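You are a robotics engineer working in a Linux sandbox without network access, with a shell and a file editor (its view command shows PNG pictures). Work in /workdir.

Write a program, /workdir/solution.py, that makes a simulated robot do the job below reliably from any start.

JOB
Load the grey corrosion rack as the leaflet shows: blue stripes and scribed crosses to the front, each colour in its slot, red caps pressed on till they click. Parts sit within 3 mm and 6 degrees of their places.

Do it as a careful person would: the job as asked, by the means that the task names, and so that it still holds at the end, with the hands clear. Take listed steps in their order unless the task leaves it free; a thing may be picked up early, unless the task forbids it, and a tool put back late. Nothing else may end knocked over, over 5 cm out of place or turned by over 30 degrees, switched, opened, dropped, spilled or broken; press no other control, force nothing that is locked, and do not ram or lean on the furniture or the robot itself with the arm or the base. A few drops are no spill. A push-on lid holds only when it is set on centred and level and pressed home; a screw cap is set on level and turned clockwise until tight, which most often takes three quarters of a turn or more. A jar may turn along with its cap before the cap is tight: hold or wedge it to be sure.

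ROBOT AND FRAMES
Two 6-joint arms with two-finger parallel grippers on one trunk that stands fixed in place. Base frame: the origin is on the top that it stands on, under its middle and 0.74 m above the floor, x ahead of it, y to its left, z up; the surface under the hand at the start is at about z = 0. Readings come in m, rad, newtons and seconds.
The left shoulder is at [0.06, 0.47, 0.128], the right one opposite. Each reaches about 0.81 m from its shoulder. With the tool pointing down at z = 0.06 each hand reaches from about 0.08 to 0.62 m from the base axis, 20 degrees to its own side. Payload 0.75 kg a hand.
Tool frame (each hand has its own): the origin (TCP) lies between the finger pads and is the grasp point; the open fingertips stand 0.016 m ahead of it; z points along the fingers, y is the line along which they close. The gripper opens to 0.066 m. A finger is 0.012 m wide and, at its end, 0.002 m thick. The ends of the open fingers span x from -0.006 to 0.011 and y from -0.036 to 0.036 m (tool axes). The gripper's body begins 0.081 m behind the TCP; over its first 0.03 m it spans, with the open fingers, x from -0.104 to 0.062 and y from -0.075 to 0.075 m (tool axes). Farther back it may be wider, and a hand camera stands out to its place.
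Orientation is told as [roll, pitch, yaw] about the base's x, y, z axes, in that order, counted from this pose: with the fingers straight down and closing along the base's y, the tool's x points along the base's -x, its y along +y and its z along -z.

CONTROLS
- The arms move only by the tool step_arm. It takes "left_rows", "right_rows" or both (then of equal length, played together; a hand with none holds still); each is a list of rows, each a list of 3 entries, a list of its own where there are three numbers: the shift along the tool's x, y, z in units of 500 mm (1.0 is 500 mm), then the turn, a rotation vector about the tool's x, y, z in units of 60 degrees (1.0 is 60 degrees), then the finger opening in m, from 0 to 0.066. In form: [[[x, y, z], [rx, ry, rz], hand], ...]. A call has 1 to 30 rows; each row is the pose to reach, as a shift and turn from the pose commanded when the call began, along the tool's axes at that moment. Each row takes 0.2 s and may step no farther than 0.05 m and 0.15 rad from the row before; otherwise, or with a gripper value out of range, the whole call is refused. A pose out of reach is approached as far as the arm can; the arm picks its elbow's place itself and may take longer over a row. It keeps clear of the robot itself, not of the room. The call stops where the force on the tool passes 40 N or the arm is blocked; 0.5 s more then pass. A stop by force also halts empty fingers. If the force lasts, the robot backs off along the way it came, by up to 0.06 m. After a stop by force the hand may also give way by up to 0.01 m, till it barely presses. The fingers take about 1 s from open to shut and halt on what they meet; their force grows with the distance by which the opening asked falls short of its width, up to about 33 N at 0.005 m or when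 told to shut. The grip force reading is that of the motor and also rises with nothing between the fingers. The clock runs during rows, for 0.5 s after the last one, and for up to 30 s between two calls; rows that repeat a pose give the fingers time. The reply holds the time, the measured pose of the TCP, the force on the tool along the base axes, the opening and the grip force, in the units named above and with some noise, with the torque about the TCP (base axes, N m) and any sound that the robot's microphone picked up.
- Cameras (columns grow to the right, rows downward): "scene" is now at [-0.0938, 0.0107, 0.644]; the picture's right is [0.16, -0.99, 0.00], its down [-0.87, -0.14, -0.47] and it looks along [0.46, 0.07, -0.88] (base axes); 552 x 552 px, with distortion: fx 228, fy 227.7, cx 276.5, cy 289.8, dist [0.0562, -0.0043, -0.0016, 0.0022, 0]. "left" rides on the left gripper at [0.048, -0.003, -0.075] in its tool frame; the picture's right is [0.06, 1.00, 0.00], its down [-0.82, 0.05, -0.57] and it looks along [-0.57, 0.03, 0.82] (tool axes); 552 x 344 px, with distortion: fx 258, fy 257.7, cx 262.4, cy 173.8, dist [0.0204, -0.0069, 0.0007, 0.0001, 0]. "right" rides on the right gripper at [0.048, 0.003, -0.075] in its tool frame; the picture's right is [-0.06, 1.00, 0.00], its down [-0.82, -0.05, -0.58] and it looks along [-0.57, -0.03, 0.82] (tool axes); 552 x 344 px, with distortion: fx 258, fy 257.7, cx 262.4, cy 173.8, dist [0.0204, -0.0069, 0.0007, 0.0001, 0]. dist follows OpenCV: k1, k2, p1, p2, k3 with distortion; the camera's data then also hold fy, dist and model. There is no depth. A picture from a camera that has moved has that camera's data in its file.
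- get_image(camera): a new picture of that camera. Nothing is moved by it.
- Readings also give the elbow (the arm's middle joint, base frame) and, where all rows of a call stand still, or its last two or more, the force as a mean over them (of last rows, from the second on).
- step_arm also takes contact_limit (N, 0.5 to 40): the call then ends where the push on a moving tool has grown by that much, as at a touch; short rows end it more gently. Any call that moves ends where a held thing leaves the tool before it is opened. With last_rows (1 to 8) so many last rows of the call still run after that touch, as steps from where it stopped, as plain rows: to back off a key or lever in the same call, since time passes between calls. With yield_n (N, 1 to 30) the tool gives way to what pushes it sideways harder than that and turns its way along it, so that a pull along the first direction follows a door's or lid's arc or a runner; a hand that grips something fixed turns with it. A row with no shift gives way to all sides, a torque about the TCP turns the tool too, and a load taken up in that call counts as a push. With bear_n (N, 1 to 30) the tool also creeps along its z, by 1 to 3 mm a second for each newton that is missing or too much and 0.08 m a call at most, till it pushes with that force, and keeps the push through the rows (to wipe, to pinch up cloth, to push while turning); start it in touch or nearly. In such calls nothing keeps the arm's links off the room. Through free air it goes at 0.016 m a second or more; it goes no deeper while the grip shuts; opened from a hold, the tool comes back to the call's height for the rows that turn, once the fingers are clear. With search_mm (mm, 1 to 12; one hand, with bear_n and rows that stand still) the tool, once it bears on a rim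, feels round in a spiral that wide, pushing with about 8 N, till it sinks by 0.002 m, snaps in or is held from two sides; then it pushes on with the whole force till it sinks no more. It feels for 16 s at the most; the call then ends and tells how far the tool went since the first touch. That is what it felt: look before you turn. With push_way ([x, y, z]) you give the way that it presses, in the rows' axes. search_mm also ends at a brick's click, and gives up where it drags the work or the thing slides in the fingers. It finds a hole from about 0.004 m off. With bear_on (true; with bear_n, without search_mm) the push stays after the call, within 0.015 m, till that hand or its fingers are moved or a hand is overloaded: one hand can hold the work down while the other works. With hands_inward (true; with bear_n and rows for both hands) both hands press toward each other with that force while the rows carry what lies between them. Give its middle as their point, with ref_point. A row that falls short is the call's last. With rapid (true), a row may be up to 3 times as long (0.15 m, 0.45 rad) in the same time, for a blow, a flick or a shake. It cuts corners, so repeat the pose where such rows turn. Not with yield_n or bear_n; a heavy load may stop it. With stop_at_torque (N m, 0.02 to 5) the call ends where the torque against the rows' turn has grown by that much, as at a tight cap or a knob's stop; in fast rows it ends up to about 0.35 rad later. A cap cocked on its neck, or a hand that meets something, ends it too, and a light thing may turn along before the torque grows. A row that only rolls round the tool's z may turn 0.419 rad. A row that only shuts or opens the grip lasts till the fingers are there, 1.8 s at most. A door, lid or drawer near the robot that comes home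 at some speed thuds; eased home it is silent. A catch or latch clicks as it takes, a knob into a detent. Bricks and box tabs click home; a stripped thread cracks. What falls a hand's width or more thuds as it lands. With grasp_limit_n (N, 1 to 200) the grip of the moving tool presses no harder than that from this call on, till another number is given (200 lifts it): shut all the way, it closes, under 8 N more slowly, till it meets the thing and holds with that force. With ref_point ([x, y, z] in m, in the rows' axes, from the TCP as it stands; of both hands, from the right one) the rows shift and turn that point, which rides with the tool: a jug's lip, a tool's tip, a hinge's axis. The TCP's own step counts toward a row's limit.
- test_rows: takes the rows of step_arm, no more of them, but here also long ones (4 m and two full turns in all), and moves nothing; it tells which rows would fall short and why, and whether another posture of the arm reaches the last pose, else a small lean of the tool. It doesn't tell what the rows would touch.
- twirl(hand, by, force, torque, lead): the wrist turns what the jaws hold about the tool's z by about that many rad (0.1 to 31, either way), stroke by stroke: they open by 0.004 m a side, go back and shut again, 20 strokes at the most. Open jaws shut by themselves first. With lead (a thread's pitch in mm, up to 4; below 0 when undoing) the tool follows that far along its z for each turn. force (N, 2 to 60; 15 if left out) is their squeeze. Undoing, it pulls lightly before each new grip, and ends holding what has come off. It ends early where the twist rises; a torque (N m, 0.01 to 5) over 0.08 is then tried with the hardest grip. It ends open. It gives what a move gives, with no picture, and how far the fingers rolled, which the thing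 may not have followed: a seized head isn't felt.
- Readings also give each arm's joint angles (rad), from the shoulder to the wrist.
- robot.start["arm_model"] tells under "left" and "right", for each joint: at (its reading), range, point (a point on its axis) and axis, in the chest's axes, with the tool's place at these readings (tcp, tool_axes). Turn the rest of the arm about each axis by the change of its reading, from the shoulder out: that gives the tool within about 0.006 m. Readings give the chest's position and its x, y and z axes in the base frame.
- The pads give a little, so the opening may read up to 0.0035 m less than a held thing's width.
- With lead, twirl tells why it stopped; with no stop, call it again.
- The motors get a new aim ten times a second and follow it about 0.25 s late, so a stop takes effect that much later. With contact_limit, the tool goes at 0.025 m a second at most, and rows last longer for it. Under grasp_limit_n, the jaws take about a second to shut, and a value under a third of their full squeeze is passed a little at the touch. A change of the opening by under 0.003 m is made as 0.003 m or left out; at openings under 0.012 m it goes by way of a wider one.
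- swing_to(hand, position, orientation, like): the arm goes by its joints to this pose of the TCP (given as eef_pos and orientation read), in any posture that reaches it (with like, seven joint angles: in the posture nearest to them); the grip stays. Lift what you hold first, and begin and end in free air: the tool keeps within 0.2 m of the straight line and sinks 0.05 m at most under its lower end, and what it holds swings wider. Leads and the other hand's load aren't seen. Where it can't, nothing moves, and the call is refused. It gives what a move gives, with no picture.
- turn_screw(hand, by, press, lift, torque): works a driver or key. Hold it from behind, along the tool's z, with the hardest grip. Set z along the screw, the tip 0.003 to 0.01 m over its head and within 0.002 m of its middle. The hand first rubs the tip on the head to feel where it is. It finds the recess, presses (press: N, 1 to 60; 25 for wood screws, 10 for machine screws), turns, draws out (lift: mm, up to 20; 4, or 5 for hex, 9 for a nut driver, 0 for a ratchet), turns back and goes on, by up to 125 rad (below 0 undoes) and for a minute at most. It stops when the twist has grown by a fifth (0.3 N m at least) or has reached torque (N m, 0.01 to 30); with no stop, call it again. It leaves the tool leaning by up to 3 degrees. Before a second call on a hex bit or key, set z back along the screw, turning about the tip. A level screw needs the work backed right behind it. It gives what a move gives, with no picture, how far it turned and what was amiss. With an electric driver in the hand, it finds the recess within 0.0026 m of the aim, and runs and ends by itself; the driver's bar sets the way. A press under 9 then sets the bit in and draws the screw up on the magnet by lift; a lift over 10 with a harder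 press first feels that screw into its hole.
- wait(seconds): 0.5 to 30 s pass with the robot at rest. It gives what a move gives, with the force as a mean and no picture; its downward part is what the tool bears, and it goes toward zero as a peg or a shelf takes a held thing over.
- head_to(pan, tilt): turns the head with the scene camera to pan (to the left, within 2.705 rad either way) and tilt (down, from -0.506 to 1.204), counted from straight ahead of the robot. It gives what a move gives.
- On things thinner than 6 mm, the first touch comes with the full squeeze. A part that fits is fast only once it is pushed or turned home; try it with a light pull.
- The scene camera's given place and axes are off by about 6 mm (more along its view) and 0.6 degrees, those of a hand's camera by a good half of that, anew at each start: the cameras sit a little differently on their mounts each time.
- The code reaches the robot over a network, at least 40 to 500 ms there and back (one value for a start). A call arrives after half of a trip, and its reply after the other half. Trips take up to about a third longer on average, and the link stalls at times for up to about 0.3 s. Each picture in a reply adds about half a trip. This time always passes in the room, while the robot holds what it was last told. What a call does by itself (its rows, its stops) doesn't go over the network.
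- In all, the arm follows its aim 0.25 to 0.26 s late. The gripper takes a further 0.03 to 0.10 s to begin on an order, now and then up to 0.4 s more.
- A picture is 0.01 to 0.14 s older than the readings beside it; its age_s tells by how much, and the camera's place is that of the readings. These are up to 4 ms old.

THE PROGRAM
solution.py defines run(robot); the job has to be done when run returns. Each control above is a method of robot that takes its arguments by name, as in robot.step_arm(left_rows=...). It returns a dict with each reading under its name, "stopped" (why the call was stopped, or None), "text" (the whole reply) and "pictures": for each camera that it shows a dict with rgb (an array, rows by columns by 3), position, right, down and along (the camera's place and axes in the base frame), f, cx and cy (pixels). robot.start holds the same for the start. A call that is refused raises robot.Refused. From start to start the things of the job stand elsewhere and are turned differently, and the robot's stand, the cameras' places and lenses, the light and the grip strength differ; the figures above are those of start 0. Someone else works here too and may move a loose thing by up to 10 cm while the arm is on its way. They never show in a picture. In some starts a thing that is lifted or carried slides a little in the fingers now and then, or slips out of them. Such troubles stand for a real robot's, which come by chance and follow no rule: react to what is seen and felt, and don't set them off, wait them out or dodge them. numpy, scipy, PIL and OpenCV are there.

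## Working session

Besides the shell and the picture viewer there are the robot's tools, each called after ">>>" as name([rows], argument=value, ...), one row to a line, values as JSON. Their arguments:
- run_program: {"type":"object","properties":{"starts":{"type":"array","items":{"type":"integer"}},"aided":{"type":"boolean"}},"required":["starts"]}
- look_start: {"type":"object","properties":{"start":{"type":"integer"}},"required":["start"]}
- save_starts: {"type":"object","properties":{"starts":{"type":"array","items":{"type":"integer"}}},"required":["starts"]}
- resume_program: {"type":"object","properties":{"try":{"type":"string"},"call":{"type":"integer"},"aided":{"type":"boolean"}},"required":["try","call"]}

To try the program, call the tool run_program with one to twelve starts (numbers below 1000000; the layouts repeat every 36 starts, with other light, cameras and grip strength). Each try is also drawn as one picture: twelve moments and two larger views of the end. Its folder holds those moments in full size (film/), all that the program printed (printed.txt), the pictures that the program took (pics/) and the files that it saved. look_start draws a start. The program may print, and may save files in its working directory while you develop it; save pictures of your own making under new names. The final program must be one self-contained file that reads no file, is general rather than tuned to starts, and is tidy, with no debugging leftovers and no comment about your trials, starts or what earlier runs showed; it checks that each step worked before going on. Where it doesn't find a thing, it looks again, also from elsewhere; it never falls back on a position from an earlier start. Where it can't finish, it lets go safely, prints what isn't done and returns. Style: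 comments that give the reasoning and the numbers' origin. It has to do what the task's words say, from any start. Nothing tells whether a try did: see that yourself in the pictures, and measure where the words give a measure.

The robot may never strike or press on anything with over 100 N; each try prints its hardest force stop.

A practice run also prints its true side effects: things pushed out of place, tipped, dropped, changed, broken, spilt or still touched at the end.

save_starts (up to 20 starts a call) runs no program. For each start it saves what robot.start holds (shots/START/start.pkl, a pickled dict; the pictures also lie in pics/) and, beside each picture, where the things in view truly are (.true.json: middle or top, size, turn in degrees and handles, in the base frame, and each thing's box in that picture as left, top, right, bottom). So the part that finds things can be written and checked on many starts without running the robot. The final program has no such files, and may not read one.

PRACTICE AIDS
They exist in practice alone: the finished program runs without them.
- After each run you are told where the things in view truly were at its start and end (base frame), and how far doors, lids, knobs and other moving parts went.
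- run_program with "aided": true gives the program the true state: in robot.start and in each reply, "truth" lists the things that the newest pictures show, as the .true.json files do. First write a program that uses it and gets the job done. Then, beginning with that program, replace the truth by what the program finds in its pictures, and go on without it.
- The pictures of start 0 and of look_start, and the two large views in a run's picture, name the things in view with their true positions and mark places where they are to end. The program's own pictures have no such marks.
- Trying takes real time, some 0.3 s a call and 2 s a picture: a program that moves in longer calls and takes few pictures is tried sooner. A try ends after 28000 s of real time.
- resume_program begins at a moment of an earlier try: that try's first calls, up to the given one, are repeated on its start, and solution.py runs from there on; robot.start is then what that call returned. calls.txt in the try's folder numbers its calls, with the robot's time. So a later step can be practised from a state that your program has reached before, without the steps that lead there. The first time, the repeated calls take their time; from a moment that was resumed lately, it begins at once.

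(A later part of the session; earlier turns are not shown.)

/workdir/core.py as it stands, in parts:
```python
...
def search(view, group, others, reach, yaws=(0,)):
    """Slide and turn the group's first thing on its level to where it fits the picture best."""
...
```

View /workdir/v/a.png

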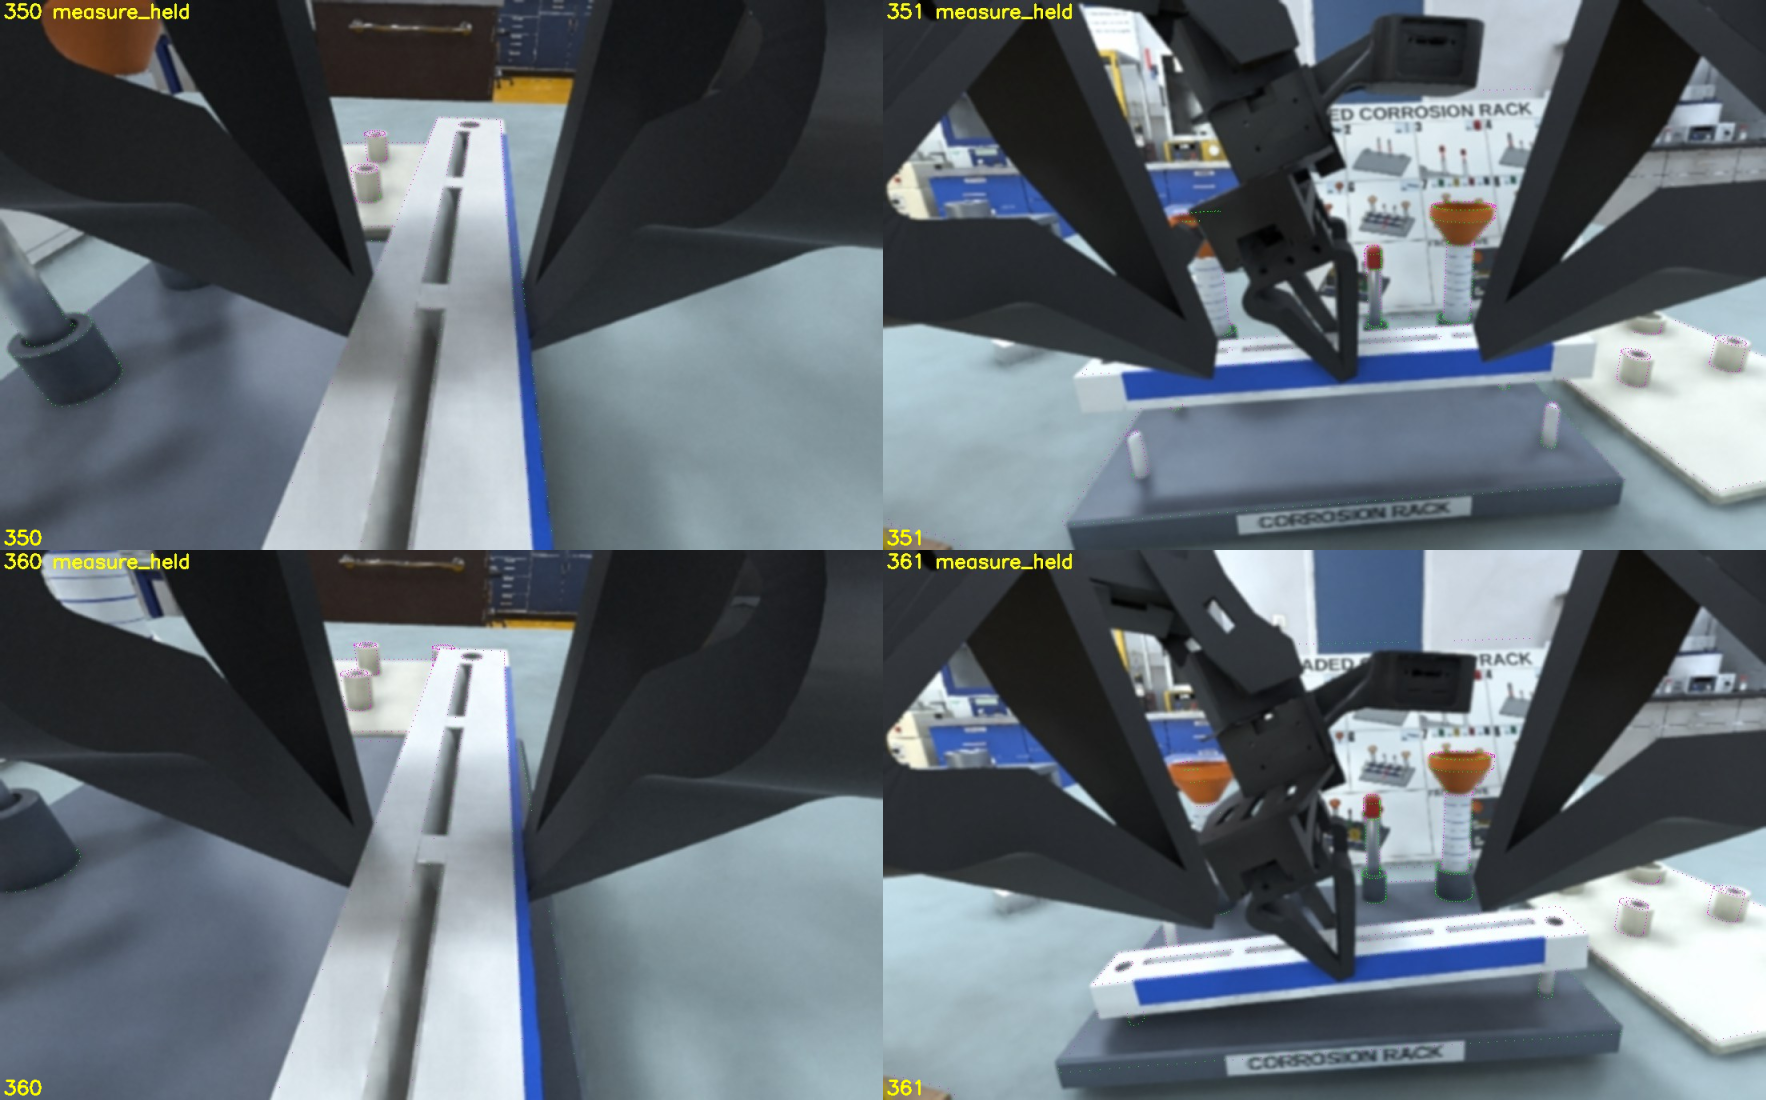

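```bash
cd /workdir && cat > bs.py <<'E'
import glob,re,sys
for f in sorted(glob.glob('runs/02[3458]*/trace.txt')):
    L=[l for l in open(f) if not re.search(r' fit |get_image|wait',l)]; on=False; out=[]; seq=[]
    for l in L:
        if 'MOVE' in l:
            on=' bar ' in l and 'depth 29' in l; seq=[]; n=0
            if on: sl=re.search(r'slant (\d+) cam (\w+)',l); out.append(f'\n{f[5:-10]}:{l.split()[0]} {l.split()[3][0]} s{sl[1]}{sl[2][0]}')
        if not on: continue
        m=re.search(r'line \[ *(\S+) +(\S+) +(\S+) *\] (\d+)mrad',l)
        if m: seq.append(f'{float(m[3]):.0f}/{m[4]}')
        if 'measure_held' in l:
            n+=1
            if 1<n<4: out.append(f'({len(seq)}) '+' '.join(seq[-3:])+' |')
            seq=[]
        if 'verify' in l: out.append(f'n={n}'); on=False
    print(*out,end='')
E
python bs.py | cut -c1-110 | grep -v "n=2$" ; python bs.py | grep "n=2$" | awk '{print $3,$(NF-3),$(NF-2)}' | tr '\n' ';'; ls runs/028_start29/ov | awk -F. '$1>405 && $1<440' | tr '\n' ' '
```

```text
023_start5:886 l s0h (4) 0/4 -1/2 0/3 | n=2 
023_start7:460 l s20l (7) 0/1 10/13 0/1 | (5) -2/2 10/22 6/16 | n=5 
023_start7:513 r s0h (5) -1/5 6/5 -1/3 | (5) 0/2 1/1 2/5 | n=3 
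023_start9:345 l s20l (4) -3/1 3/6 1/3 | n=2 
024_start11:358 l s20l (6) -2/3 2/21 4/21 | n=2 
024_start11:388 r s0h (5) 0/2 1/8 1/4 | n=2 
024_start12:329 l s20l (5) 0/3 1/3 1/4 | n=2 
024_start12:358 r s0h (5) 0/1 0/2 3/3 | n=2 
024_start13:334 l s20l (4) 2/4 7/16 -3/3 | (6) 0/2 2/3 0/2 | n=3 
024_start13:372 r s0h (5) -2/5 1/2 2/2 | n=2 
024_start35:327 l s20l (5) -0/2 8/20 -2/5 | (4) 2/4 7/16 -1/4 | n=4 
024_start35:369 r s0h (4) -0/4 -0/3 1/3 | n=2 
024_start35:411 l s20l (6) 0/6 11/14 -0/5 | (5) -1/3 0/6 1/6 | n=3
024_start5:510 l s0h (4) 0/3 -1/3 0/5 | n=2 
024_start7:332 l s20l (5) 1/2 10/23 -2/7 | (7) -2/5 1/5 2/4 | n=3 
024_start7:370 r s0h (5) 0/2 0/2 2/2 | n=2 
024_start7:427 r s0h (4) 0/2 7/16 -1/2 | (5) 0/5 -0/3 0/6 | n=3
024_start8:410 l s0h (4) -0/2 -0/2 1/2 | n=2 
024_start9:330 l s20l (3) 0/4 2/5 2/3 | n=2 
024_start9:356 r s10l (6) 0/5 -0/2 1/3 | n=2 
024_start9:385 l s10l (4) -2/3 7/7 -1/7 | (5) -2/6 -0/6 1/5 | n=3
025_start14:509 r s0h 
025_start14:538 r s0h (5) 0/3 10/12 -18/46 | 
025_start14:836 r s0h
025_start15:439 l s0h 
025_start15:469 l s0h (4) -1/3 0/5 0/4 | n=2 
025_start15:495 l s10l (4) 0/3 8/19 -2/3 | (4) -1/3 -1/1 1/3 | n=3
025_start16:698 l s0h 
025_start16:728 l s0h (4) 0/2 -2/2 0/3 | n=2 
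025_start17:410 l s20l 
025_start17:445 l s20l (5) -1/4 1/7 2/5 | n=2 
025_start17:472 r s0h (3) -0/3 -1/2 1/3 | n=2 
025_start17:499 l s30l (7) 1/5 7/13 -5/7 | (5) -2/2 7/16 -2/1 | 
025_start17:547 l s21l (7) -0/3 6/16 -2/7 | (8) 4/13 12/28 -2/3 | 
025_start17:573 l s15l (7) 3/9 11/25 -1/5 | 
025_start17:588 l s10l (4) 4/17 11/27 0/7 | 
025_start18:473 l s0h 
025_start18:505 l s0h 
025_start18:534 l s0h (5) 0/1 0/1 2/3 | n=2 
025_start19:346 l s20l 
025_start19:376 l s20l (4) 2/3 -0/2 0/4 | n=2 
025_start19:403 l s10l (4) -1/4 7/9 -1/0 | (4) -2/1 -0/4 2/5 | n=3
025_start20:376 l s20l (7) -3/2 9/19 1/4 | (3) -2/4 0/5 1/4 | n=3 
025_start20:412 r s10l 
025_start20:552 l s20l (2) 17/35 -4/7 | (2) 17/29 -0/6 | 
025_start20:588 l s28l (2) 17/34 -3/6 | (2) 17/34 -6/13 | 
025_start20:618 l s36l (2) 16/33 -8/14 | (2) 16/33 -6/9 | 
025_start20:648 l s44l (2) 16/32 -9/13 | (2) 16/31 -5/11 | 
025_start21:425 l s20l (6) -0/4 8/6 -4/2 | (3) 2/3 2/4 2/2 | n=3 
025_start21:459 r s10l (4) 0/3 -2/3 1/4 | n=2 
025_start21:487 l s20l
028_start22:376 l s20l (4) -2/6 -0/1 1/3 | n=2 
028_start22:405 r s0h (6) -2/1 9/13 0/5 | (4) -1/3 -0/1 2/3 | n=3 
028_start23:326 l s20l (5) -2/2 1/3 2/2 | n=2 
028_start24:369 l s20l 
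028_start24:402 l s20l (4) 1/2 2/6 1/6 | n=2 
028_start25:329 l s20l (4) -1/2 -1/3 1/4 | n=2 
028_start25:356 r s0h (3) -2/3 -0/5 1/4 | n=2 
028_start26:367 r s0h (4) 0/3 -0/1 1/2 | n=2 
028_start27:340 l s30l (6) 1/7 1/3 2/4 | n=2 
028_start27:368 r s0h (5) 0/1 -0/3 1/4 | n=2 
028_start28:340 l s0h (4) -0/3 2/3 1/5 | n=2 
028_start29:337 l s20l (7) 5/21 18/30 -14/30 | (8) -1/20 19/17 -11/25 | 
028_start29:399 r s0h (7) 0/13 8/18 -1/15 | (7) -0/13 10/23 -2/16 | 
028_start29:468 r s8l (7) 0/13 10/26 2/16 | (7) 0/19 9/27 1/19 | 
028_start29:530 r s13l (7) 0/13 9/30 1/19 | (7) 0/15 9/26 -0/16 | 
028_start29:585 r s20l (7) 1/15 9/34 0/20 | (7) 0/16 9/26 3/21 | 
028_start29:647 r s25l (7) 0/18 9/29 2/17 | (7) -0/17 9/35 1/15 | 
028_start29:702 r s32l (7) -0/21 8/34 3/21 | (7) 0/19 8/30 2/17 | 
028_start29:764 r s38l (7) 1/24 8/31 2/22 | (7) 1/19 8/33 2/21 | 
028_start29:819 r s45l (7) 0/18 8/36 2/22 | (7) 0/16 8/31 1/18 | n=6
s0h 0/3 0/5;s0h 0/7 1/5;s0h 0/3 2/3;s0h -1/3 1/5;s20l 0/5 0/7;s20l 2/4 1/2;s20l 4/4 1/4;s0h -1/2 0/3;s0h 0/3 0/2;s0h -1/2 1/5;s5l 2/3 2/6;s0h -1/2 1/3;s50l -2/9 6/15;s20l -3/3 1/5;s0h -0/2 2/6;s10l -1/5 1/3;s0h -0/4 0/3;s20l 5/3 1/3;s10l 0/3 1/3;s0h 2/6 0/4;0416.jpg 0417.jpg 0426.jpg 0427.jpg 0436.jpg 0437.jpg 
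```

```bash
cd /workdir && wc -l src/*.py && cat src/p8_job.py
```

```text
   180 src/p1_geometry.py
   182 src/p2_arm.py
   386 src/p3_things.py
   270 src/p4_vision.py
   302 src/p5_find.py
   328 src/p6_plan.py
   537 src/p7_bench.py
   356 src/p8_job.py
   270 src/p9_job.py
  2811 total
from p7_bench import *


# ----------------------------------------------------------------------------------------------
# Handling one part
# ----------------------------------------------------------------------------------------------

def feet(thing):
    """The points of a held thing that have to meet their place, in the tool frame."""
    half = {BAR: PEG_Y, PANEL: 25}.get(thing.kind, 0) * MM
    return apply(thing.local, [(0, half, 0), (0, -half, 0)])


def clasped(thing, tool, gap):
    """Does the thing touch the fingers' inner faces at this opening, without sticking in them?"""
    faces = np.array([(x, side * inner, z) for side in (1, -1) for z in range(-20, 17, 2)
                      for low, high, inner in [[np.interp(z, FINGER[::-1, 0], c) for c in FINGER[::-1, 1:4].T]]
                      for x in np.linspace(low, high, 6)]) * MM
    faces[:, 1] += np.repeat((1, -1), len(faces) // 2) * (gap + 0.7 * MM) / 2
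    least = thing.shape.distance(apply(inv(thing.T) @ tool, faces)).reshape(2, -1).min(1)
    return abs(least.mean()) < 1.3 * MM


class Fitter(Bench):

    # ---- taking ------------------------------------------------------------------------------

    def pick(self, plan):
        arm, thing, grasp, station = plan.arm, plan.thing, plan.grasp, plan.pick
        tool = lambda: thing.T @ station.place.local @ inv(grasp.local)
        back, planned = at(z=-APPROACH), tool()
        arm.fingers(grasp.opening)
        self.travel(arm, arm.solve(tool() @ back, station.q))
        view = self.view(arm)
        self.update(view)
        if not self.look_again(view, thing):
            self.lose(thing)
            raise Trouble(f"the {thing} is not where it was")
        if exceeds(difference(planned, tool()), 6, 15):
            raise Trouble(f"the {thing} lies otherwise than it seemed")
        arm.line(tool() @ at(z=-0.03), step=0.02, rest=False)
        if not arm.settle(tool(), [(0, 0, 0.008)], 1.0 * MM, 1.8 * MM):
            arm.line(arm.T @ back)
            self.lose(thing)
            raise Trouble(f"the fingers met something on their way to the {thing}")
        if thing.kind is PANEL and not thing.seat:
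            # A panel that lies flat is only 2 mm high, so the fingertips have to rest on the top.
            arm.line(shifted(tool(), -UP * 6 * MM), 2 * MM)
        arm.fingers(0.0, grasp_limit_n=grasp.grip.force)
        if not arm.grips(grasp.grip.width * MM):
            found = arm.gap
            arm.fingers(grasp.opening)
            arm.line(arm.T @ back)
            self.lose(thing)
            raise Trouble(f"the fingers closed to {found / MM:.0f} mm on the {thing}")
        # The pads centre the thing between them and turn it flat against them.
        local = inv(arm.T) @ thing.T @ station.place.local
        off = difference(STANDING, local @ inv(grasp.local)) * (1, 0, 1, 0, 1, 0)
        out = way_out(thing.T, station.place.depth) * (station.place.depth + SLIDE[thing.kind])
        thing.put(arm.T @ nudged(STANDING, off) @ grasp.local, arm)
        arm.held, arm.grasp, arm.load = thing, grasp, MASS.get(thing.kind, 0.0)
        arm.tied, arm.stops = STANDING, 0
        arm.line(shifted(arm.T, out), step=0.008, rest=False)

    def look_again(self, view, thing):
        """Measure a thing just before it is taken."""
        if thing.kind is PANEL and thing.seat:
            # The panel is seen edge on from here, so what holds it tells more.
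            held = self.confirm([view], self.stand if thing.carrier is self.stand else self.rack, 12 * MM)
            return self.in_seat([view], thing) > FOUND - 0.2 * bool(held)
        if thing.kind is CAP and not thing.seat:
            recognise(view, thing, self.things, view.project(thing.middle)[0], 10 * MM)
        if not self.confirm([view], thing, 10 * MM):
            return False
        fit([view], [thing], self.things, at(*thing.middle), spread((3, 3, 0.7), (0.3, 0.3, 5)), (2, 1.5))
        return True

    def show(self, arm):
        """A panel that lay on its cross may have been taken by the wrong end, which its back does
        not tell. So its front is held up to the other hand's camera."""
        thing, other, side = arm.held, self.other(arm), SIDE[arm.hand]
        self.park(other)
        room, centred = self.room(arm), at(*-thing.shape.middle) @ inv(thing.local)
        found = [q for yaw, spin in product((40, 70, 100), range(0, 360, 45)) for q in arm.solutions(
            at(0.36, 0.1 * side, 0.25, side * yaw * DEG) @ pose(rot_x(spin * DEG)) @ centred) if room.free(arm, q)]
        self.travel(arm, min(found, key=strain, default=arm.q))
        self.face(other, apply(thing.T, thing.shape.corners), (0.22, 0.28), 25, [heading(thing.T[:3, 0])])
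        views, held = self.views([other]), thing.T
        if self.confirm(views, thing, 15 * MM):
            seen = thing.T
            orient(views, thing, self.things)
            thing.T = held @ inv(seen) @ thing.T
        if not np.allclose(thing.T, held):
            raise Trouble(f"the {thing} was taken by the wrong end")

    def in_seat(self, views, thing):
        """Measure how a seated thing stands, within the play that its seat leaves it."""
        shift, turn = {BAR: (0.4, 0.15), PANEL: (1.0, (0.7, 2, 0.7))}.get(thing.kind, (0.4, (1, 1, 0.01)))
        home = thing.T
        return fit(views, [thing], self.things, home @ at(z=thing.seat.home.depth / 2), spread(shift, turn), expected=home)[0]

    # ---- putting -----------------------------------------------------------------------------

    def tie(self, views, base):
        """Correct the cameras on this thing, or on what carries it; returns the first one's change."""
        own = views[0].T
        while base and base.carrier:
            base = base.carrier
        if base:
            if not (self.confirm(views, base, 0) or self.confirm(views, base, 0.03)):
                self.lose(base)
                raise Trouble(f"the {base} is not where it was")
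            for view in views:
                self.align(view, base, spread(0.7, 0.15))
        return views[0].T @ inv(own)

    def stereo(self, arm, seat):
        """Pictures from the working hand and the watching one."""
        views = self.views([arm, self.other(arm)])
        return views, self.tie(views, seat.carrier)

    def measure_held(self, arm, seat, way=(), caution=0.07):
        """Find the seat and the held thing anew. The thing may have slid or swung between the pads,
        or been pushed back by one of these steps, but that has to fit better by `caution`.
        Returns whether it has."""
        views, correction = self.stereo(arm, seat)
        carrier = seat.carrier
        if carrier and carrier.kind in (ROD, TUBE) and self.in_seat(views, carrier) < FOUND - 0.2:
            if max(showing(view, carrier, self.things) for view in views) == 1:
                self.verify(carrier, views)
        thing, frame = arm.held, correction @ arm.T
        expected, pads = frame @ inv(arm.tied) @ thing.local, frame @ at(PAD_MIDDLE_X, 0, 8 * MM)
        # The hand's own camera sees much of the thing in front of the fingers.
        views[0].free = np.ones_like(views[0].free)
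        views[0].limbs += [Thing(FINGERS[side], frame @ at(y=side * (arm.gap / 2 + 1.5 * MM))) for side in FINGERS]

        def weigh(T):
            thing.T, far = T, exceeds(difference(expected, T), 6, 8)
            share = fit(views, [thing], self.things, frame, spread((3, 0.6, 3), (0.7, 4, 0.7)),
                        expected=T if far else expected)[0]
            moved = exceeds(difference(expected, thing.T), 4, 5)
            return share - caution * moved - 0.3 * (not clasped(thing, frame, arm.gap)), moved, thing.T

        down, results = frame[2, 1] * frame[:3, 1] - UP, [(FOUND - 0.1, False, expected), weigh(expected)]
        steps = [*np.outer(np.arange(0, SLIDE[thing.kind], 15 * MM), down), *way]
        for swings in ([0], [-25, 25], [-50, 50, -75, 75]):
            for swing, step in product(swings, steps):
                thing.T = pads @ pose(rot_y(swing * DEG)) @ inv(pads) @ shifted(expected, step)
                results += map(weigh, sweep(views, thing, self.things, pads))
            score, moved, thing.T = max(results, key=lambda result: result[0])
            if score > FOUND:
                break

        arm.tied = inv(arm.T) @ frame
        return moved

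    def slot_entry(self, arm, T):
        """A slot is only 2 mm longer than a panel. So the panel is canted and dips one corner in,
        well inside the slot's end, then slides till that corner bears on the end; levelled from
        there, the other corner cannot miss. T: the panel's pose with its foot in the slot's mouth.
        Returns the tool's poses on this way, if there is room for them."""
        room, local, ways = Room(self.obstacles()), arm.held.local, []
        for end in (1, -1):
            corner = at(y=end * 25 * MM)
            poses = [T @ at(0, -end * inward * MM, height * MM) @ corner @ pose(rot_x(-end * 6 * DEG))
                     @ inv(corner) @ inv(local) for inward, height in ((3, 5.5), (3, -3), (-2.5, -5.5))]
            found = [q for tool in poses[1:] for q in arm.solutions(tool, 0.05) if np.abs(q - arm.q).max() < 0.7]
            if len(found) == 2 and strain(found[1]) < np.inf:
                spare = min(room.spare(arm, q, arm.gap, 5 * MM) for q in found)
                ways += [(strain(found[1]) - spare / (2 * MM), poses)] * bool(spare > 0)
        return min(ways, key=lambda way: way[0], default=(0, []))[1]

    def insert(self, arm, seat, place):
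        """Lower the held thing into the seat. Whether it went in shows in how far it sank."""
        thing, depth = arm.held, place.depth

        def goal(height, aside=(0, 0, 0)):
            T = seat.pose(place.local)
            return shifted(T, way_out(T, depth) * height + aside) @ inv(thing.local)

        def height():
            T = seat.pose(place.local)
            return (thing.T[:3, 3] - T[:3, 3]) @ way_out(T, depth)

        planned = goal(0)
        tolerance = {FUNNEL: 1.2, CAP: 0.5}.get(thing.kind, 0.7) * MM if depth else 2 * MM
        # Aiming 9 mm into the mouth presses with about 10 N if the thing sits on the rim instead.
        probe = max(depth - 9 * MM, -2 * MM)
        entered = depth - 3.8 * MM if depth else 3 * MM
        back = way_out(seat.pose(place.local), depth)
        pushed = [back * step for step in np.arange(depth, 10 * MM, -18 * MM)]
        asides = [(0, 0), (0, 0), (0, 1), (0, -1), (1, 0), (-1, 0)]
        for attempt, aside in enumerate(np.c_[asides, np.zeros(len(asides))] * 1.3 * MM):
            self.measure_held(arm, seat, caution=0.02 if attempt % 2 else 0.07)
            if exceeds(difference(planned, goal(0)), 8, 7):
                raise Trouble(f"the {thing} has slid in the fingers")
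            middle, gap = feet(thing).mean(0), arm.gap
            entry = thing.kind is PANEL and depth and self.slot_entry(arm, goal(depth, aside) @ thing.local)
            above, *dips = entry or [goal(depth + 5.5 * MM, aside)]
            if arm.settle(above, feet(thing), tolerance, 2.5 * MM):
                for T in dips + [goal(probe, aside)]:
                    arm.line(T, 3 * MM, middle)
            if height() < entered and abs(arm.gap - gap) < 1.5 * MM:
                if probe > 0:
                    arm.line(goal(0, aside), 5 * MM, middle)
                # A thing that binds when it is well in slides home as it is let go. One that sat
                # on the rim may have been pushed up between the pads instead of going in.
                if height() < max(3 * MM, 0.25 * depth, depth - 14 * MM) and (
                        not self.measure_held(arm, seat, pushed)
                        or not exceeds(difference(seat.pose(place.local), thing.T), 3.5, 10)):
                    return
            arm.line(shifted(arm.T, back * (depth + 10 * MM - min(height(), depth))), 5 * MM)
        raise Trouble(f"the {thing} does not go into its seat")

    def let_go(self, arm, seat, place):
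        thing = arm.held
        arm.relax()
        arm.fingers(arm.grasp.opening)
        arm.held, arm.load = None, 0.0
        if place.depth:
            thing.put(seat.pose(place.local if seat in self.sources else None), seat.carrier, seat)
        else:
            thing.put(seat.pose(place.local), seat.carrier)
        thing.doubt = 0.5 * MM if place.depth else 3 * MM
        arm.line(arm.T @ at(z=-APPROACH), rest=False)

    def watch(self, arm, points, busy, ways):
        """The other hand looks on from the side, which the working hand's camera cannot do."""
        other = self.other(arm)
        if self.face(other, points, (0.25, 0.31), 35, ways, busy, stay=1.5):
            return True
        self.park(other)
        return False

    def carry_out(self, plan):
        arm, thing, seat, place = plan.arm, plan.thing, plan.seat, plan.put.place
        T = seat.pose(place.local)
        # To be seen: the seat's mouth, and the lower half of the part as it hovers above that.
        mouth = shifted(T, way_out(T, place.depth) * place.depth)
        width, above = thing.shape.corners[:, 1].max(), SLIDE[thing.kind]
        heights = 0.008, above, above + thing.shape.middle[2]
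        sights = apply(mouth, list(product((-0.01, 0.01), (-width, width), heights)))
        busy = [q for station in (plan.pick, plan.put) if station for q in ladder(arm, station.q)[::-3]]
        across = heading(arm.true_pose(plan.put.q)[:3, 1])
        ways = [heading(T[:3, 0])] if plan.grasp.grip is GRIPS[PANEL][0] else [across, across + np.pi]
        face_down = bool(plan.pick) and thing.kind is PANEL and thing.T[2, 0] > 0.7
        watching = not face_down and self.watch(arm, sights, busy + [plan.put.q], ways)
        if plan.pick:
            self.pick(plan)
        if face_down:
            self.show(arm)
        if place.depth:
            thing.haunts[seat] = place.local if seat in self.sources else seat.home.local
        T = seat.pose(place.local)
        hover = shifted(T, way_out(T, place.depth) * (place.depth + above)) @ inv(thing.local)
        self.travel(arm, arm.solve(hover, plan.put.q))
        if not watching:
            self.watch(arm, sights, [plan.put.q], ways)
        arm.clicked = False
        self.insert(arm, seat, place)
        released = thing.T
        self.let_go(arm, seat, place)
        released, thing.clicked = inv(thing.T) @ released, arm.clicked
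        if place.depth:
            self.verify(thing, self.stereo(arm, seat)[0], released)

    def sits(self, views, thing, guesses):
        """Measure a thing in its seat, starting from each of these poses relative to its home.
        Returns the share of edges found, and whether it is askew."""
        home, results = thing.T, []
        turn = {BAR: (1, 0.5, 1), PANEL: (3, 4, 2)}.get(thing.kind, (4, 4, 0.01))
        for guess in guesses:
            thing.T = start = home @ guess
            share = fit(views, [thing], self.things, start @ at(z=thing.seat.home.depth), spread(2.5, turn))[0]
            if thing.kind in VIVID and max(coverage(view, thing, self.things) for view in views) < 0.25:
                share = 0.0
            T, thing.T = thing.T, home
            results.append((share - 0.08 * thing.off_home(T), thing.off_home(T)))
        return max(results)

    def verify(self, thing, views, released=STANDING):
        """See that a thing is home in its seat. In doubt, look again from other sides, and make
        out from all these pictures how it lies."""
        closer, seen = self.close_views(thing), []
        while views[0]:
            share, askew = self.sits(views, thing, [STANDING, released])
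            if thing.kind is PANEL:
                askew |= np.nansum([crossed(view, thing, self.things) for view in views]) < 0
            if share > FOUND + 0.05 and not askew:
                return
            views = [next(closer, None)]
            if views[0]:
                self.tie(views, thing.carrier)
                seen += views
        if seen and max(showing(view, thing, self.things) for view in seen) > 0.7:
            seat, thing.last_seen = thing.seat, thing.middle
            thing.haunts[seat] = thing.local
            if self.make_out(seen, thing, thing.middle) < FOUND - 0.1:
                thing.put(NOWHERE)
                self.drop(thing)
            if thing.seat is not seat or thing.askew:
                raise Trouble(f"the {thing} is not home in its seat")

    # ---- pressing a cap home -----------------------------------------------------------------

    def press(self, cap):
        """Push on the cap with the shut fingertips till it clicks. The hand slants along its own
        arm's plane, since the wrist gives way sideways far more than in that plane."""
        top = lambda: apply(cap.T, (0, 0, 21 * MM))
        options = []
        for arm, tilt in product(self.arms, range(0, 60, 5)):
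            R = tool_pose(top(), heading(top() - shoulder(arm.hand)), tilt * DEG)[:3, :3]
            tip = np.array([PAD_MIDDLE_X + min(tilt, 5) * MM, 0, FINGERTIP_Z])
            options += [(strain(q) + (tilt / 20) ** 2, arm, R, tip, q)
                        for q in arm.solutions(pose(R, top() + UP * 0.022 - R @ tip))]
        if not options:
            raise Trouble("no hand reaches the cap")
        _, arm, R, tip, q = min(options, key=lambda option: option[0])
        sights = top() + np.array(list(product((-0.012, 0.012), (-0.012, 0.012), (-0.02, 0))))
        self.watch(arm, sights, ladder(arm, q)[::-3] + [q], heading(R[:, 1]) + np.array([0, np.pi]))
        self.travel(arm, q)
        self.in_seat(self.stereo(arm, cap.seat)[0], cap.carrier)
        arm.fingers(0.0, grasp_limit_n=200)
        arm.settle(pose(R, top() + UP * 4 * MM - R @ tip), [tip], 1.0 * MM, 2.5 * MM)
        arm.line(pose(R, top() - UP * 2 * MM - R @ tip), 3 * MM, tip)
        # The springs of the joints give the force: their aims lead by torque over stiffness.
        touch, spot, arm.clicked = arm.q, apply(arm.T, tip), False
        J = jacobian(arm.hand, touch)
        J[:3] += np.cross(J[3:].T, R @ tip).T
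        rest, drift, last = touch - arm.lag(touch)[0], np.zeros(6), arm.aim
        for force in (10, 16, 22, 27, 32):
            aim = rest + J[:3].T @ (-force * UP) / STIFFNESS - drift
            arm.send(list(np.linspace(last, aim, 4)[1:]))
            cap.clicked = arm.clicked
            if cap.clicked:
                break
            drift += np.linalg.lstsq(J, np.r_[(apply(arm.T, tip) - spot) * (1, 1, 0), vector_of(arm.T[:3, :3] @ R.T)], rcond=None)[0]
            last = aim
        arm.send(list(np.linspace(arm.aim, rest, 4)[1:]))
        arm.line(shifted(arm.T, UP * 0.022), rest=False)
        cap.clicked = arm.clicked
        if not cap.clicked:
            raise Trouble("the cap did not click")

    # ---- shoving a part to where it can be taken ---------------------------------------------

    def shove(self, thing, arm, q, step):
        """Lower the shut fingertips beside the thing and sweep them along this step."""
        start = arm.true_pose(q)
        arm.fingers(0.0, grasp_limit_n=200)
        self.travel(arm, arm.solve(start @ at(z=-APPROACH), q))
        arm.line(start @ at(z=-0.02), step=0.02, rest=False)
        arm.settle(start, [(0, 0, FINGERTIP_Z)], 1.5 * MM, 1.5 * MM)
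        arm.line(shifted(start, step), 4 * MM)
        arm.line(shifted(arm.T, -6 * MM * unit(step)) @ at(z=-APPROACH), rest=False)
        thing.T, thing.doubt = shifted(thing.T, step - SHOVE_GAP * unit(step)), 1.5 * SCENE_DOUBT
```

```bash
cd /workdir && cat src/p9_job.py
```

```text
from p8_job import *


# ----------------------------------------------------------------------------------------------
# The job
# ----------------------------------------------------------------------------------------------

# The leaflet's steps 7 and 8, from the left as the robot sees it.
ROWS = {"rear": ("yellow", "green", "black", "red"), "front": ("black", "red", "yellow", "green")}
ATTEMPTS = 10           # moves and mishaps for one seat before it is given up


class Job(Fitter):
    def __init__(self, robot):
        super().__init__(robot)
        self.seats, self.attempts = {}, Counter()


    def carries(self, thing):
        return any(other.carrier is thing for other in self.things)

    def done(self, seat):
        thing = self.occupant(seat)
        return (bool(thing) and thing.colour == seat.colour and not thing.askew
                and (thing.clicked or thing.kind is not CAP))

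    def steps(self):
        """The leaflet's steps with their seats, as far as these are there yet. A step begins at the
        seat farthest from the parts, so that the nearer ones can serve as relays."""
        def kept(carrier, name, make):
            return self.seats.setdefault((carrier, name), make)

        def far_first(seats, supply):
            return sorted(seats, key=lambda seat: -np.linalg.norm(seat.pose()[:2, 3] - supply.middle[:2]))

        def on(seats, make):
            return [kept(thing, "top", make(thing)) for thing in map(self.occupant, seats) if thing]

        rack = self.rack
        rods = far_first(kept(rack, "rods", [socket(ROD, rack, xy, RACK_TOP, 48.7) for xy in ROD_SEATS]), self.tray)
        tubes = far_first(kept(rack, "tubes", [socket(TUBE, rack, xy, RACK_TOP, 50.8) for xy in TUBE_SEATS]), self.tray)
        bars = kept(rack, "bars", [socket(BAR, rack, (x, 0), RACK_TOP, 51.8) for x in (REAR_BAR_X, FRONT_BAR_X)])
        steps = {"rods": rods, "caps": on(rods, cap_seat), "tubes": tubes,
                 "funnels": on(tubes, funnel_seat), "bars": bars}
        for (row, colours), bar in zip(ROWS.items(), map(self.occupant, bars)):
            slots = kept(bar, row, [slot(bar, *place) for place in zip(SLOT_Y, colours)]) if bar else []
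            steps[f"panels of the {row} row"] = far_first(slots, self.stand)
        return steps

    def all_seats(self):
        return [seat for step in self.steps().values() for seat in step]

    # ---- deciding ----------------------------------------------------------------------------

    def spots(self, thing):
        """Free places on the rack and the table where the thing can rest, the nearest first."""
        kind, room = thing.kind, Room([t for t in self.obstacles() if t is not thing], -1.0)
        # A rod stands too unsteadily, and a panel is hard to take up again once it lies flat.
        rests = kind.rests[kind is ROD:] if kind is not PANEL or isinstance(thing.carrier, Arm) else []
        found = []
        for x, y in product(np.arange(0.16, 0.55, 0.04), np.arange(-0.4, 0.41, 0.04)):
            carrier, level = support(self.things, np.array([x, y, 0]))
            for rest, yaw in product(rests, range(0, 360, 45)):
                if yaw == 0 or not kind.turned or rest[2, 2] < 0.9:
                    T = at(x, y, level, yaw * DEG) @ at(*-apply(rest, kind.shape.middle)[:2]) @ rest
                    if room.gap(apply(T, kind.skin) + UP * 0.02 * bool(carrier), 0.015) > 0.014 and (
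                            not carrier or support(self.things, T[:3, 3] + (T[:3, 3] - (x, y, 0)))[0] is carrier):
                        cost = np.hypot(*(self.rack.middle - (x, y, 0))[:2]) + 0.3 * np.hypot(*(thing.middle - (x, y, 0))[:2])
                        found.append((cost + 0.1 * (rest[2, 2] < 0.9), Seat(kind, carrier, inv(carrier.T) @ T if carrier else T, 0)))
        # Mixing the order a little gives a wide choice of places and turns among the first ones.
        costs = [cost for cost, _ in found] + np.random.default_rng(0).uniform(0, 0.25, len(found))
        return [found[k][1] for k in np.argsort(costs)[:200]]

    def relays(self, thing, later=(), loose=True):
        """Places where the thing can wait for another grasp or the other hand."""
        yield from (seat for seat in (*later, *self.sources) if seat.kind is thing.kind and not self.occupant(seat))
        yield from self.spots(thing) if loose else []

    def choose(self, seat, earlier, later):
        """The next move towards filling the seat."""
        free = [t for t in self.all(seat.kind) if t.seat not in earlier and not self.carries(t)]
        if seat.kind in (CAP, FUNNEL):
            # Pulled off again, a cap or a funnel takes its rod or tube along.
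            free, later = [t for t in free if t.seat not in later], []
        free = [t for t in free if t.colour in (seat.colour, "panel")]
        free = [t for t in free if t.seat is seat] or [t for t in free if not t.astray] or free
        for thing in [self.rack] + [self.stand] * (seat.kind in (BAR, PANEL)) + free:
            if thing.doubt > 2 * MM and not isinstance(thing.carrier, Arm) and not self.inspect(thing):
                self.lose(thing)
                raise Trouble(f"the {thing} is not where it was")
        free = [t for t in free if t.colour == seat.colour]
        held = [arm.held for arm in self.arms if arm.held]
        options = [Moves(self.arms, thing, self.obstacles()) for thing in held or free if thing in free]
        best, limit = None, HARDEST
        for moves in options:
            undoing = DETOUR * (moves.thing.seat in later and self.done(moves.thing.seat))
            plan = moves.plan(seat, limit - undoing)
            if plan:
                best, limit = plan, plan.cost + undoing
        limit = limit if best else 2 * HARDEST
        for moves in options if limit > EASY else ():
            patience = 30       # how many more places are tried once one has been found to work
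            for relay in self.relays(moves.thing, later, limit > AWKWARD) if moves.can_take() else ():
                first = moves.plan(relay, limit - DETOUR)
                second = first and moves.plan(seat, limit - DETOUR - first.cost, relay)
                if second:
                    best, limit = first, first.cost + second.cost + DETOUR
                patience -= bool(best)
                if limit < EASY + DETOUR and best.seat is not seat or not patience:
                    break
        if held:
            return best or self.plan_aside(held[0], later)
        return best or self.plan_clearing(free)

    def plan_aside(self, thing, later=(), away_from=None):
        """A move that gets the thing out of the hand, or out of the way of another; or None."""
        moves, relays = Moves(self.arms, thing, self.obstacles()), list(self.relays(thing, later))
        if away_from:
            relays = [relay for relay in relays if relay.carrier is not self.rack
                      and np.linalg.norm(relay.pose()[:2, 3] - away_from.middle[:2]) > 0.11]
        plans = (moves.plan(relay, limit) for limit in (EASY, AWKWARD, HARDEST) for relay in relays)
        return next(filter(None, plans), None) if moves.can_take() else None

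    def plan_clearing(self, things):
        """A move that takes away a part which keeps the hands from one of these things; or None."""
        loose = [t for t in self.things if t.kind in GRIPS and (not t.seat or t.seat in self.sources)]
        for thing in things:
            for other in sorted(loose, key=lambda t: np.linalg.norm(t.middle - thing.middle)):
                if other is not thing and np.linalg.norm(other.middle - thing.middle) < other.shape.radius + 0.12:
                    rest = [t for t in self.obstacles() if t is not other]
                    plan = Moves(self.arms, thing, rest).can_take() and self.plan_aside(other, away_from=thing)
                    if plan:
                        return plan
        return None

    # ---- doing -------------------------------------------------------------------------------

    def advance(self, seat, earlier, later):
        thing = self.occupant(seat)
        if thing and thing.kind is CAP and not thing.askew:
            return self.press(thing)
        if thing and thing.colour != seat.colour and not any(arm.held for arm in self.arms):
            plan = self.plan_aside(thing)
        else:
            plan = self.choose(seat, earlier, later)
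        if not plan:
            return self.loosen(seat)
        try:
            self.carry_out(plan)
        except Trouble:
            plan.thing.failures.append((plan.arm, plan.grasp.local, plan.seat))
            raise

    def loosen(self, seat):
        """No hand can take any part for this seat, so push a loose one to where a hand can."""
        loose = [t for t in self.all(seat.kind) if t.colour == seat.colour and not t.seat and not t.astray]
        for thing in [] if any(arm.held for arm in self.arms) else loose:
            options = list(shoves(self.arms, thing, self.obstacles()))
            if options:
                return self.shove(thing, *min(options, key=lambda option: option[0] + 30 * np.linalg.norm(option[3]))[1:])
        # It may have been made out wrongly.
        for thing in self.all(seat.kind):
            if thing.colour == seat.colour and (thing in loose or thing.askew):
                self.drop(thing)
        raise Trouble(f"no hand can bring a {seat.kind.name} to its seat")

    def recover(self):
        """After a mishap: take stock of the hands, and find whatever has gone astray."""
        stopped = not all(arm.anchored for arm in self.arms)
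        for arm in self.arms:
            if not arm.anchored:
                arm.anchor(arm.q)
            if arm.held:
                # A thing that stops the arm more than once is caught, and must not be dragged on.
                arm.fingers(arm.grasp.opening if arm.stops > 1 else 0.0)
                if arm.stops > 1 or arm.gap < arm.grasp.grip.width * MM / 4:
                    self.drop(arm.held)
                    arm.held, arm.load = None, 0.0
        if self.lost or stopped:
            self.relocate()

    def review(self):
        """Look over the rack from both sides, in case something was knocked after it went in."""
        corners = apply(self.rack.T, np.array(list(product((-0.08, 0.08), (-0.12, 0.12), [0.09]))))
        self.park()
        for arm in self.arms:
            self.face(arm, corners, (0.3, 0.36), 45, [yaw_of(self.rack.T) - 0.5 * SIDE[arm.hand]])
        views = self.views(self.arms)
        self.tie(views, self.rack)
        # A part that carries others is hidden by them, but is in its place if they are.
        for thing in map(self.occupant, filter(self.done, self.all_seats())):
            if not self.carries(thing):
                self.verify(thing, views)

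    def load(self):
        """Work at the first seat that is not done yet, till none is left and a last look agrees."""
        mishap = bool(self.lost)
        while True:
            seats = self.all_seats()
            pending = [seat for seat in seats if not self.done(seat) and self.attempts[seat] < ATTEMPTS]
            seat = pending[0] if pending else None
            self.attempts[seat] += 1
            if self.attempts[seat] > ATTEMPTS:
                raise Trouble("the last look over the rack did not succeed")
            try:
                if mishap:
                    self.recover()
                    mishap = False
                elif seat:
                    k = seats.index(seat)
                    self.advance(seat, seats[:k], [s for s in seats[k + 1:] if s.kind is seat.kind])
                else:
                    return self.review()
            except Trouble as trouble:
                print(f"Trying again, as {trouble}.")
                mishap = True

    def begin(self):
        """Survey the bench; if that fails, once more with the head held otherwise."""
        for tilt in (1.0, 1.1, 0.9):
            try:
                return self.survey(tilt)
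            except Trouble as trouble:
                print(f"Looking again, as {trouble}.")
        raise Trouble("the bench could not be surveyed")

    def set_down(self, arm):
        """Lower the held thing, just as it hangs, onto the nearest free spot of the table."""
        thing, room = arm.held, self.room(arm)
        lowest = min(apply(thing.T, thing.shape.corners)[:, 2].min(), arm.T[2, 3] - 0.02)
        for x, y in sorted(product(np.arange(-0.3, 0.31, 0.05), repeat=2), key=np.linalg.norm):
            T = shifted(arm.T, (x, y, 1 * MM - lowest))
            for q in arm.solutions(shifted(T, UP * (SLIDE[thing.kind] + 5 * MM))):
                if on_table(T[:3, 3]) and room.free(arm, q) and route(arm, q, room):
                    self.travel(arm, q)
                    arm.line(T, 5 * MM)
                    return self.let_go(arm, Seat(thing.kind, None, thing.T, 0), Place(thing.T, 0.0))
        raise Trouble(f"there is no free spot for the {thing}")

    def leave(self):
        """Put down whatever is still held, and take the hands away."""
        for arm in self.arms:
            for attempt in range(3):
                try:
                    if not arm.anchored:
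                        arm.anchor(arm.q)
                    if arm.held:
                        plan = attempt == 0 and self.plan_aside(arm.held)
                        self.carry_out(plan) if plan else self.set_down(arm)
                    self.park(arm)
                    break
                except Trouble as trouble:
                    print(f"While leaving, {trouble}.")

    def report(self):
        if not self.things or not self.sources:
            return print("Not done: the whole job.")
        undone = [name for name, seats in self.steps().items() if len(seats) < 2 or not all(map(self.done, seats))]
        print("Not done: " + ", ".join(undone) + "." if undone else "The rack is loaded.")


def run(robot):
    job = Job(robot)
    try:
        job.begin()
        job.load()
    except Trouble as trouble:
        print(f"Giving up, as {trouble}.")
    job.leave()
    job.report()
```

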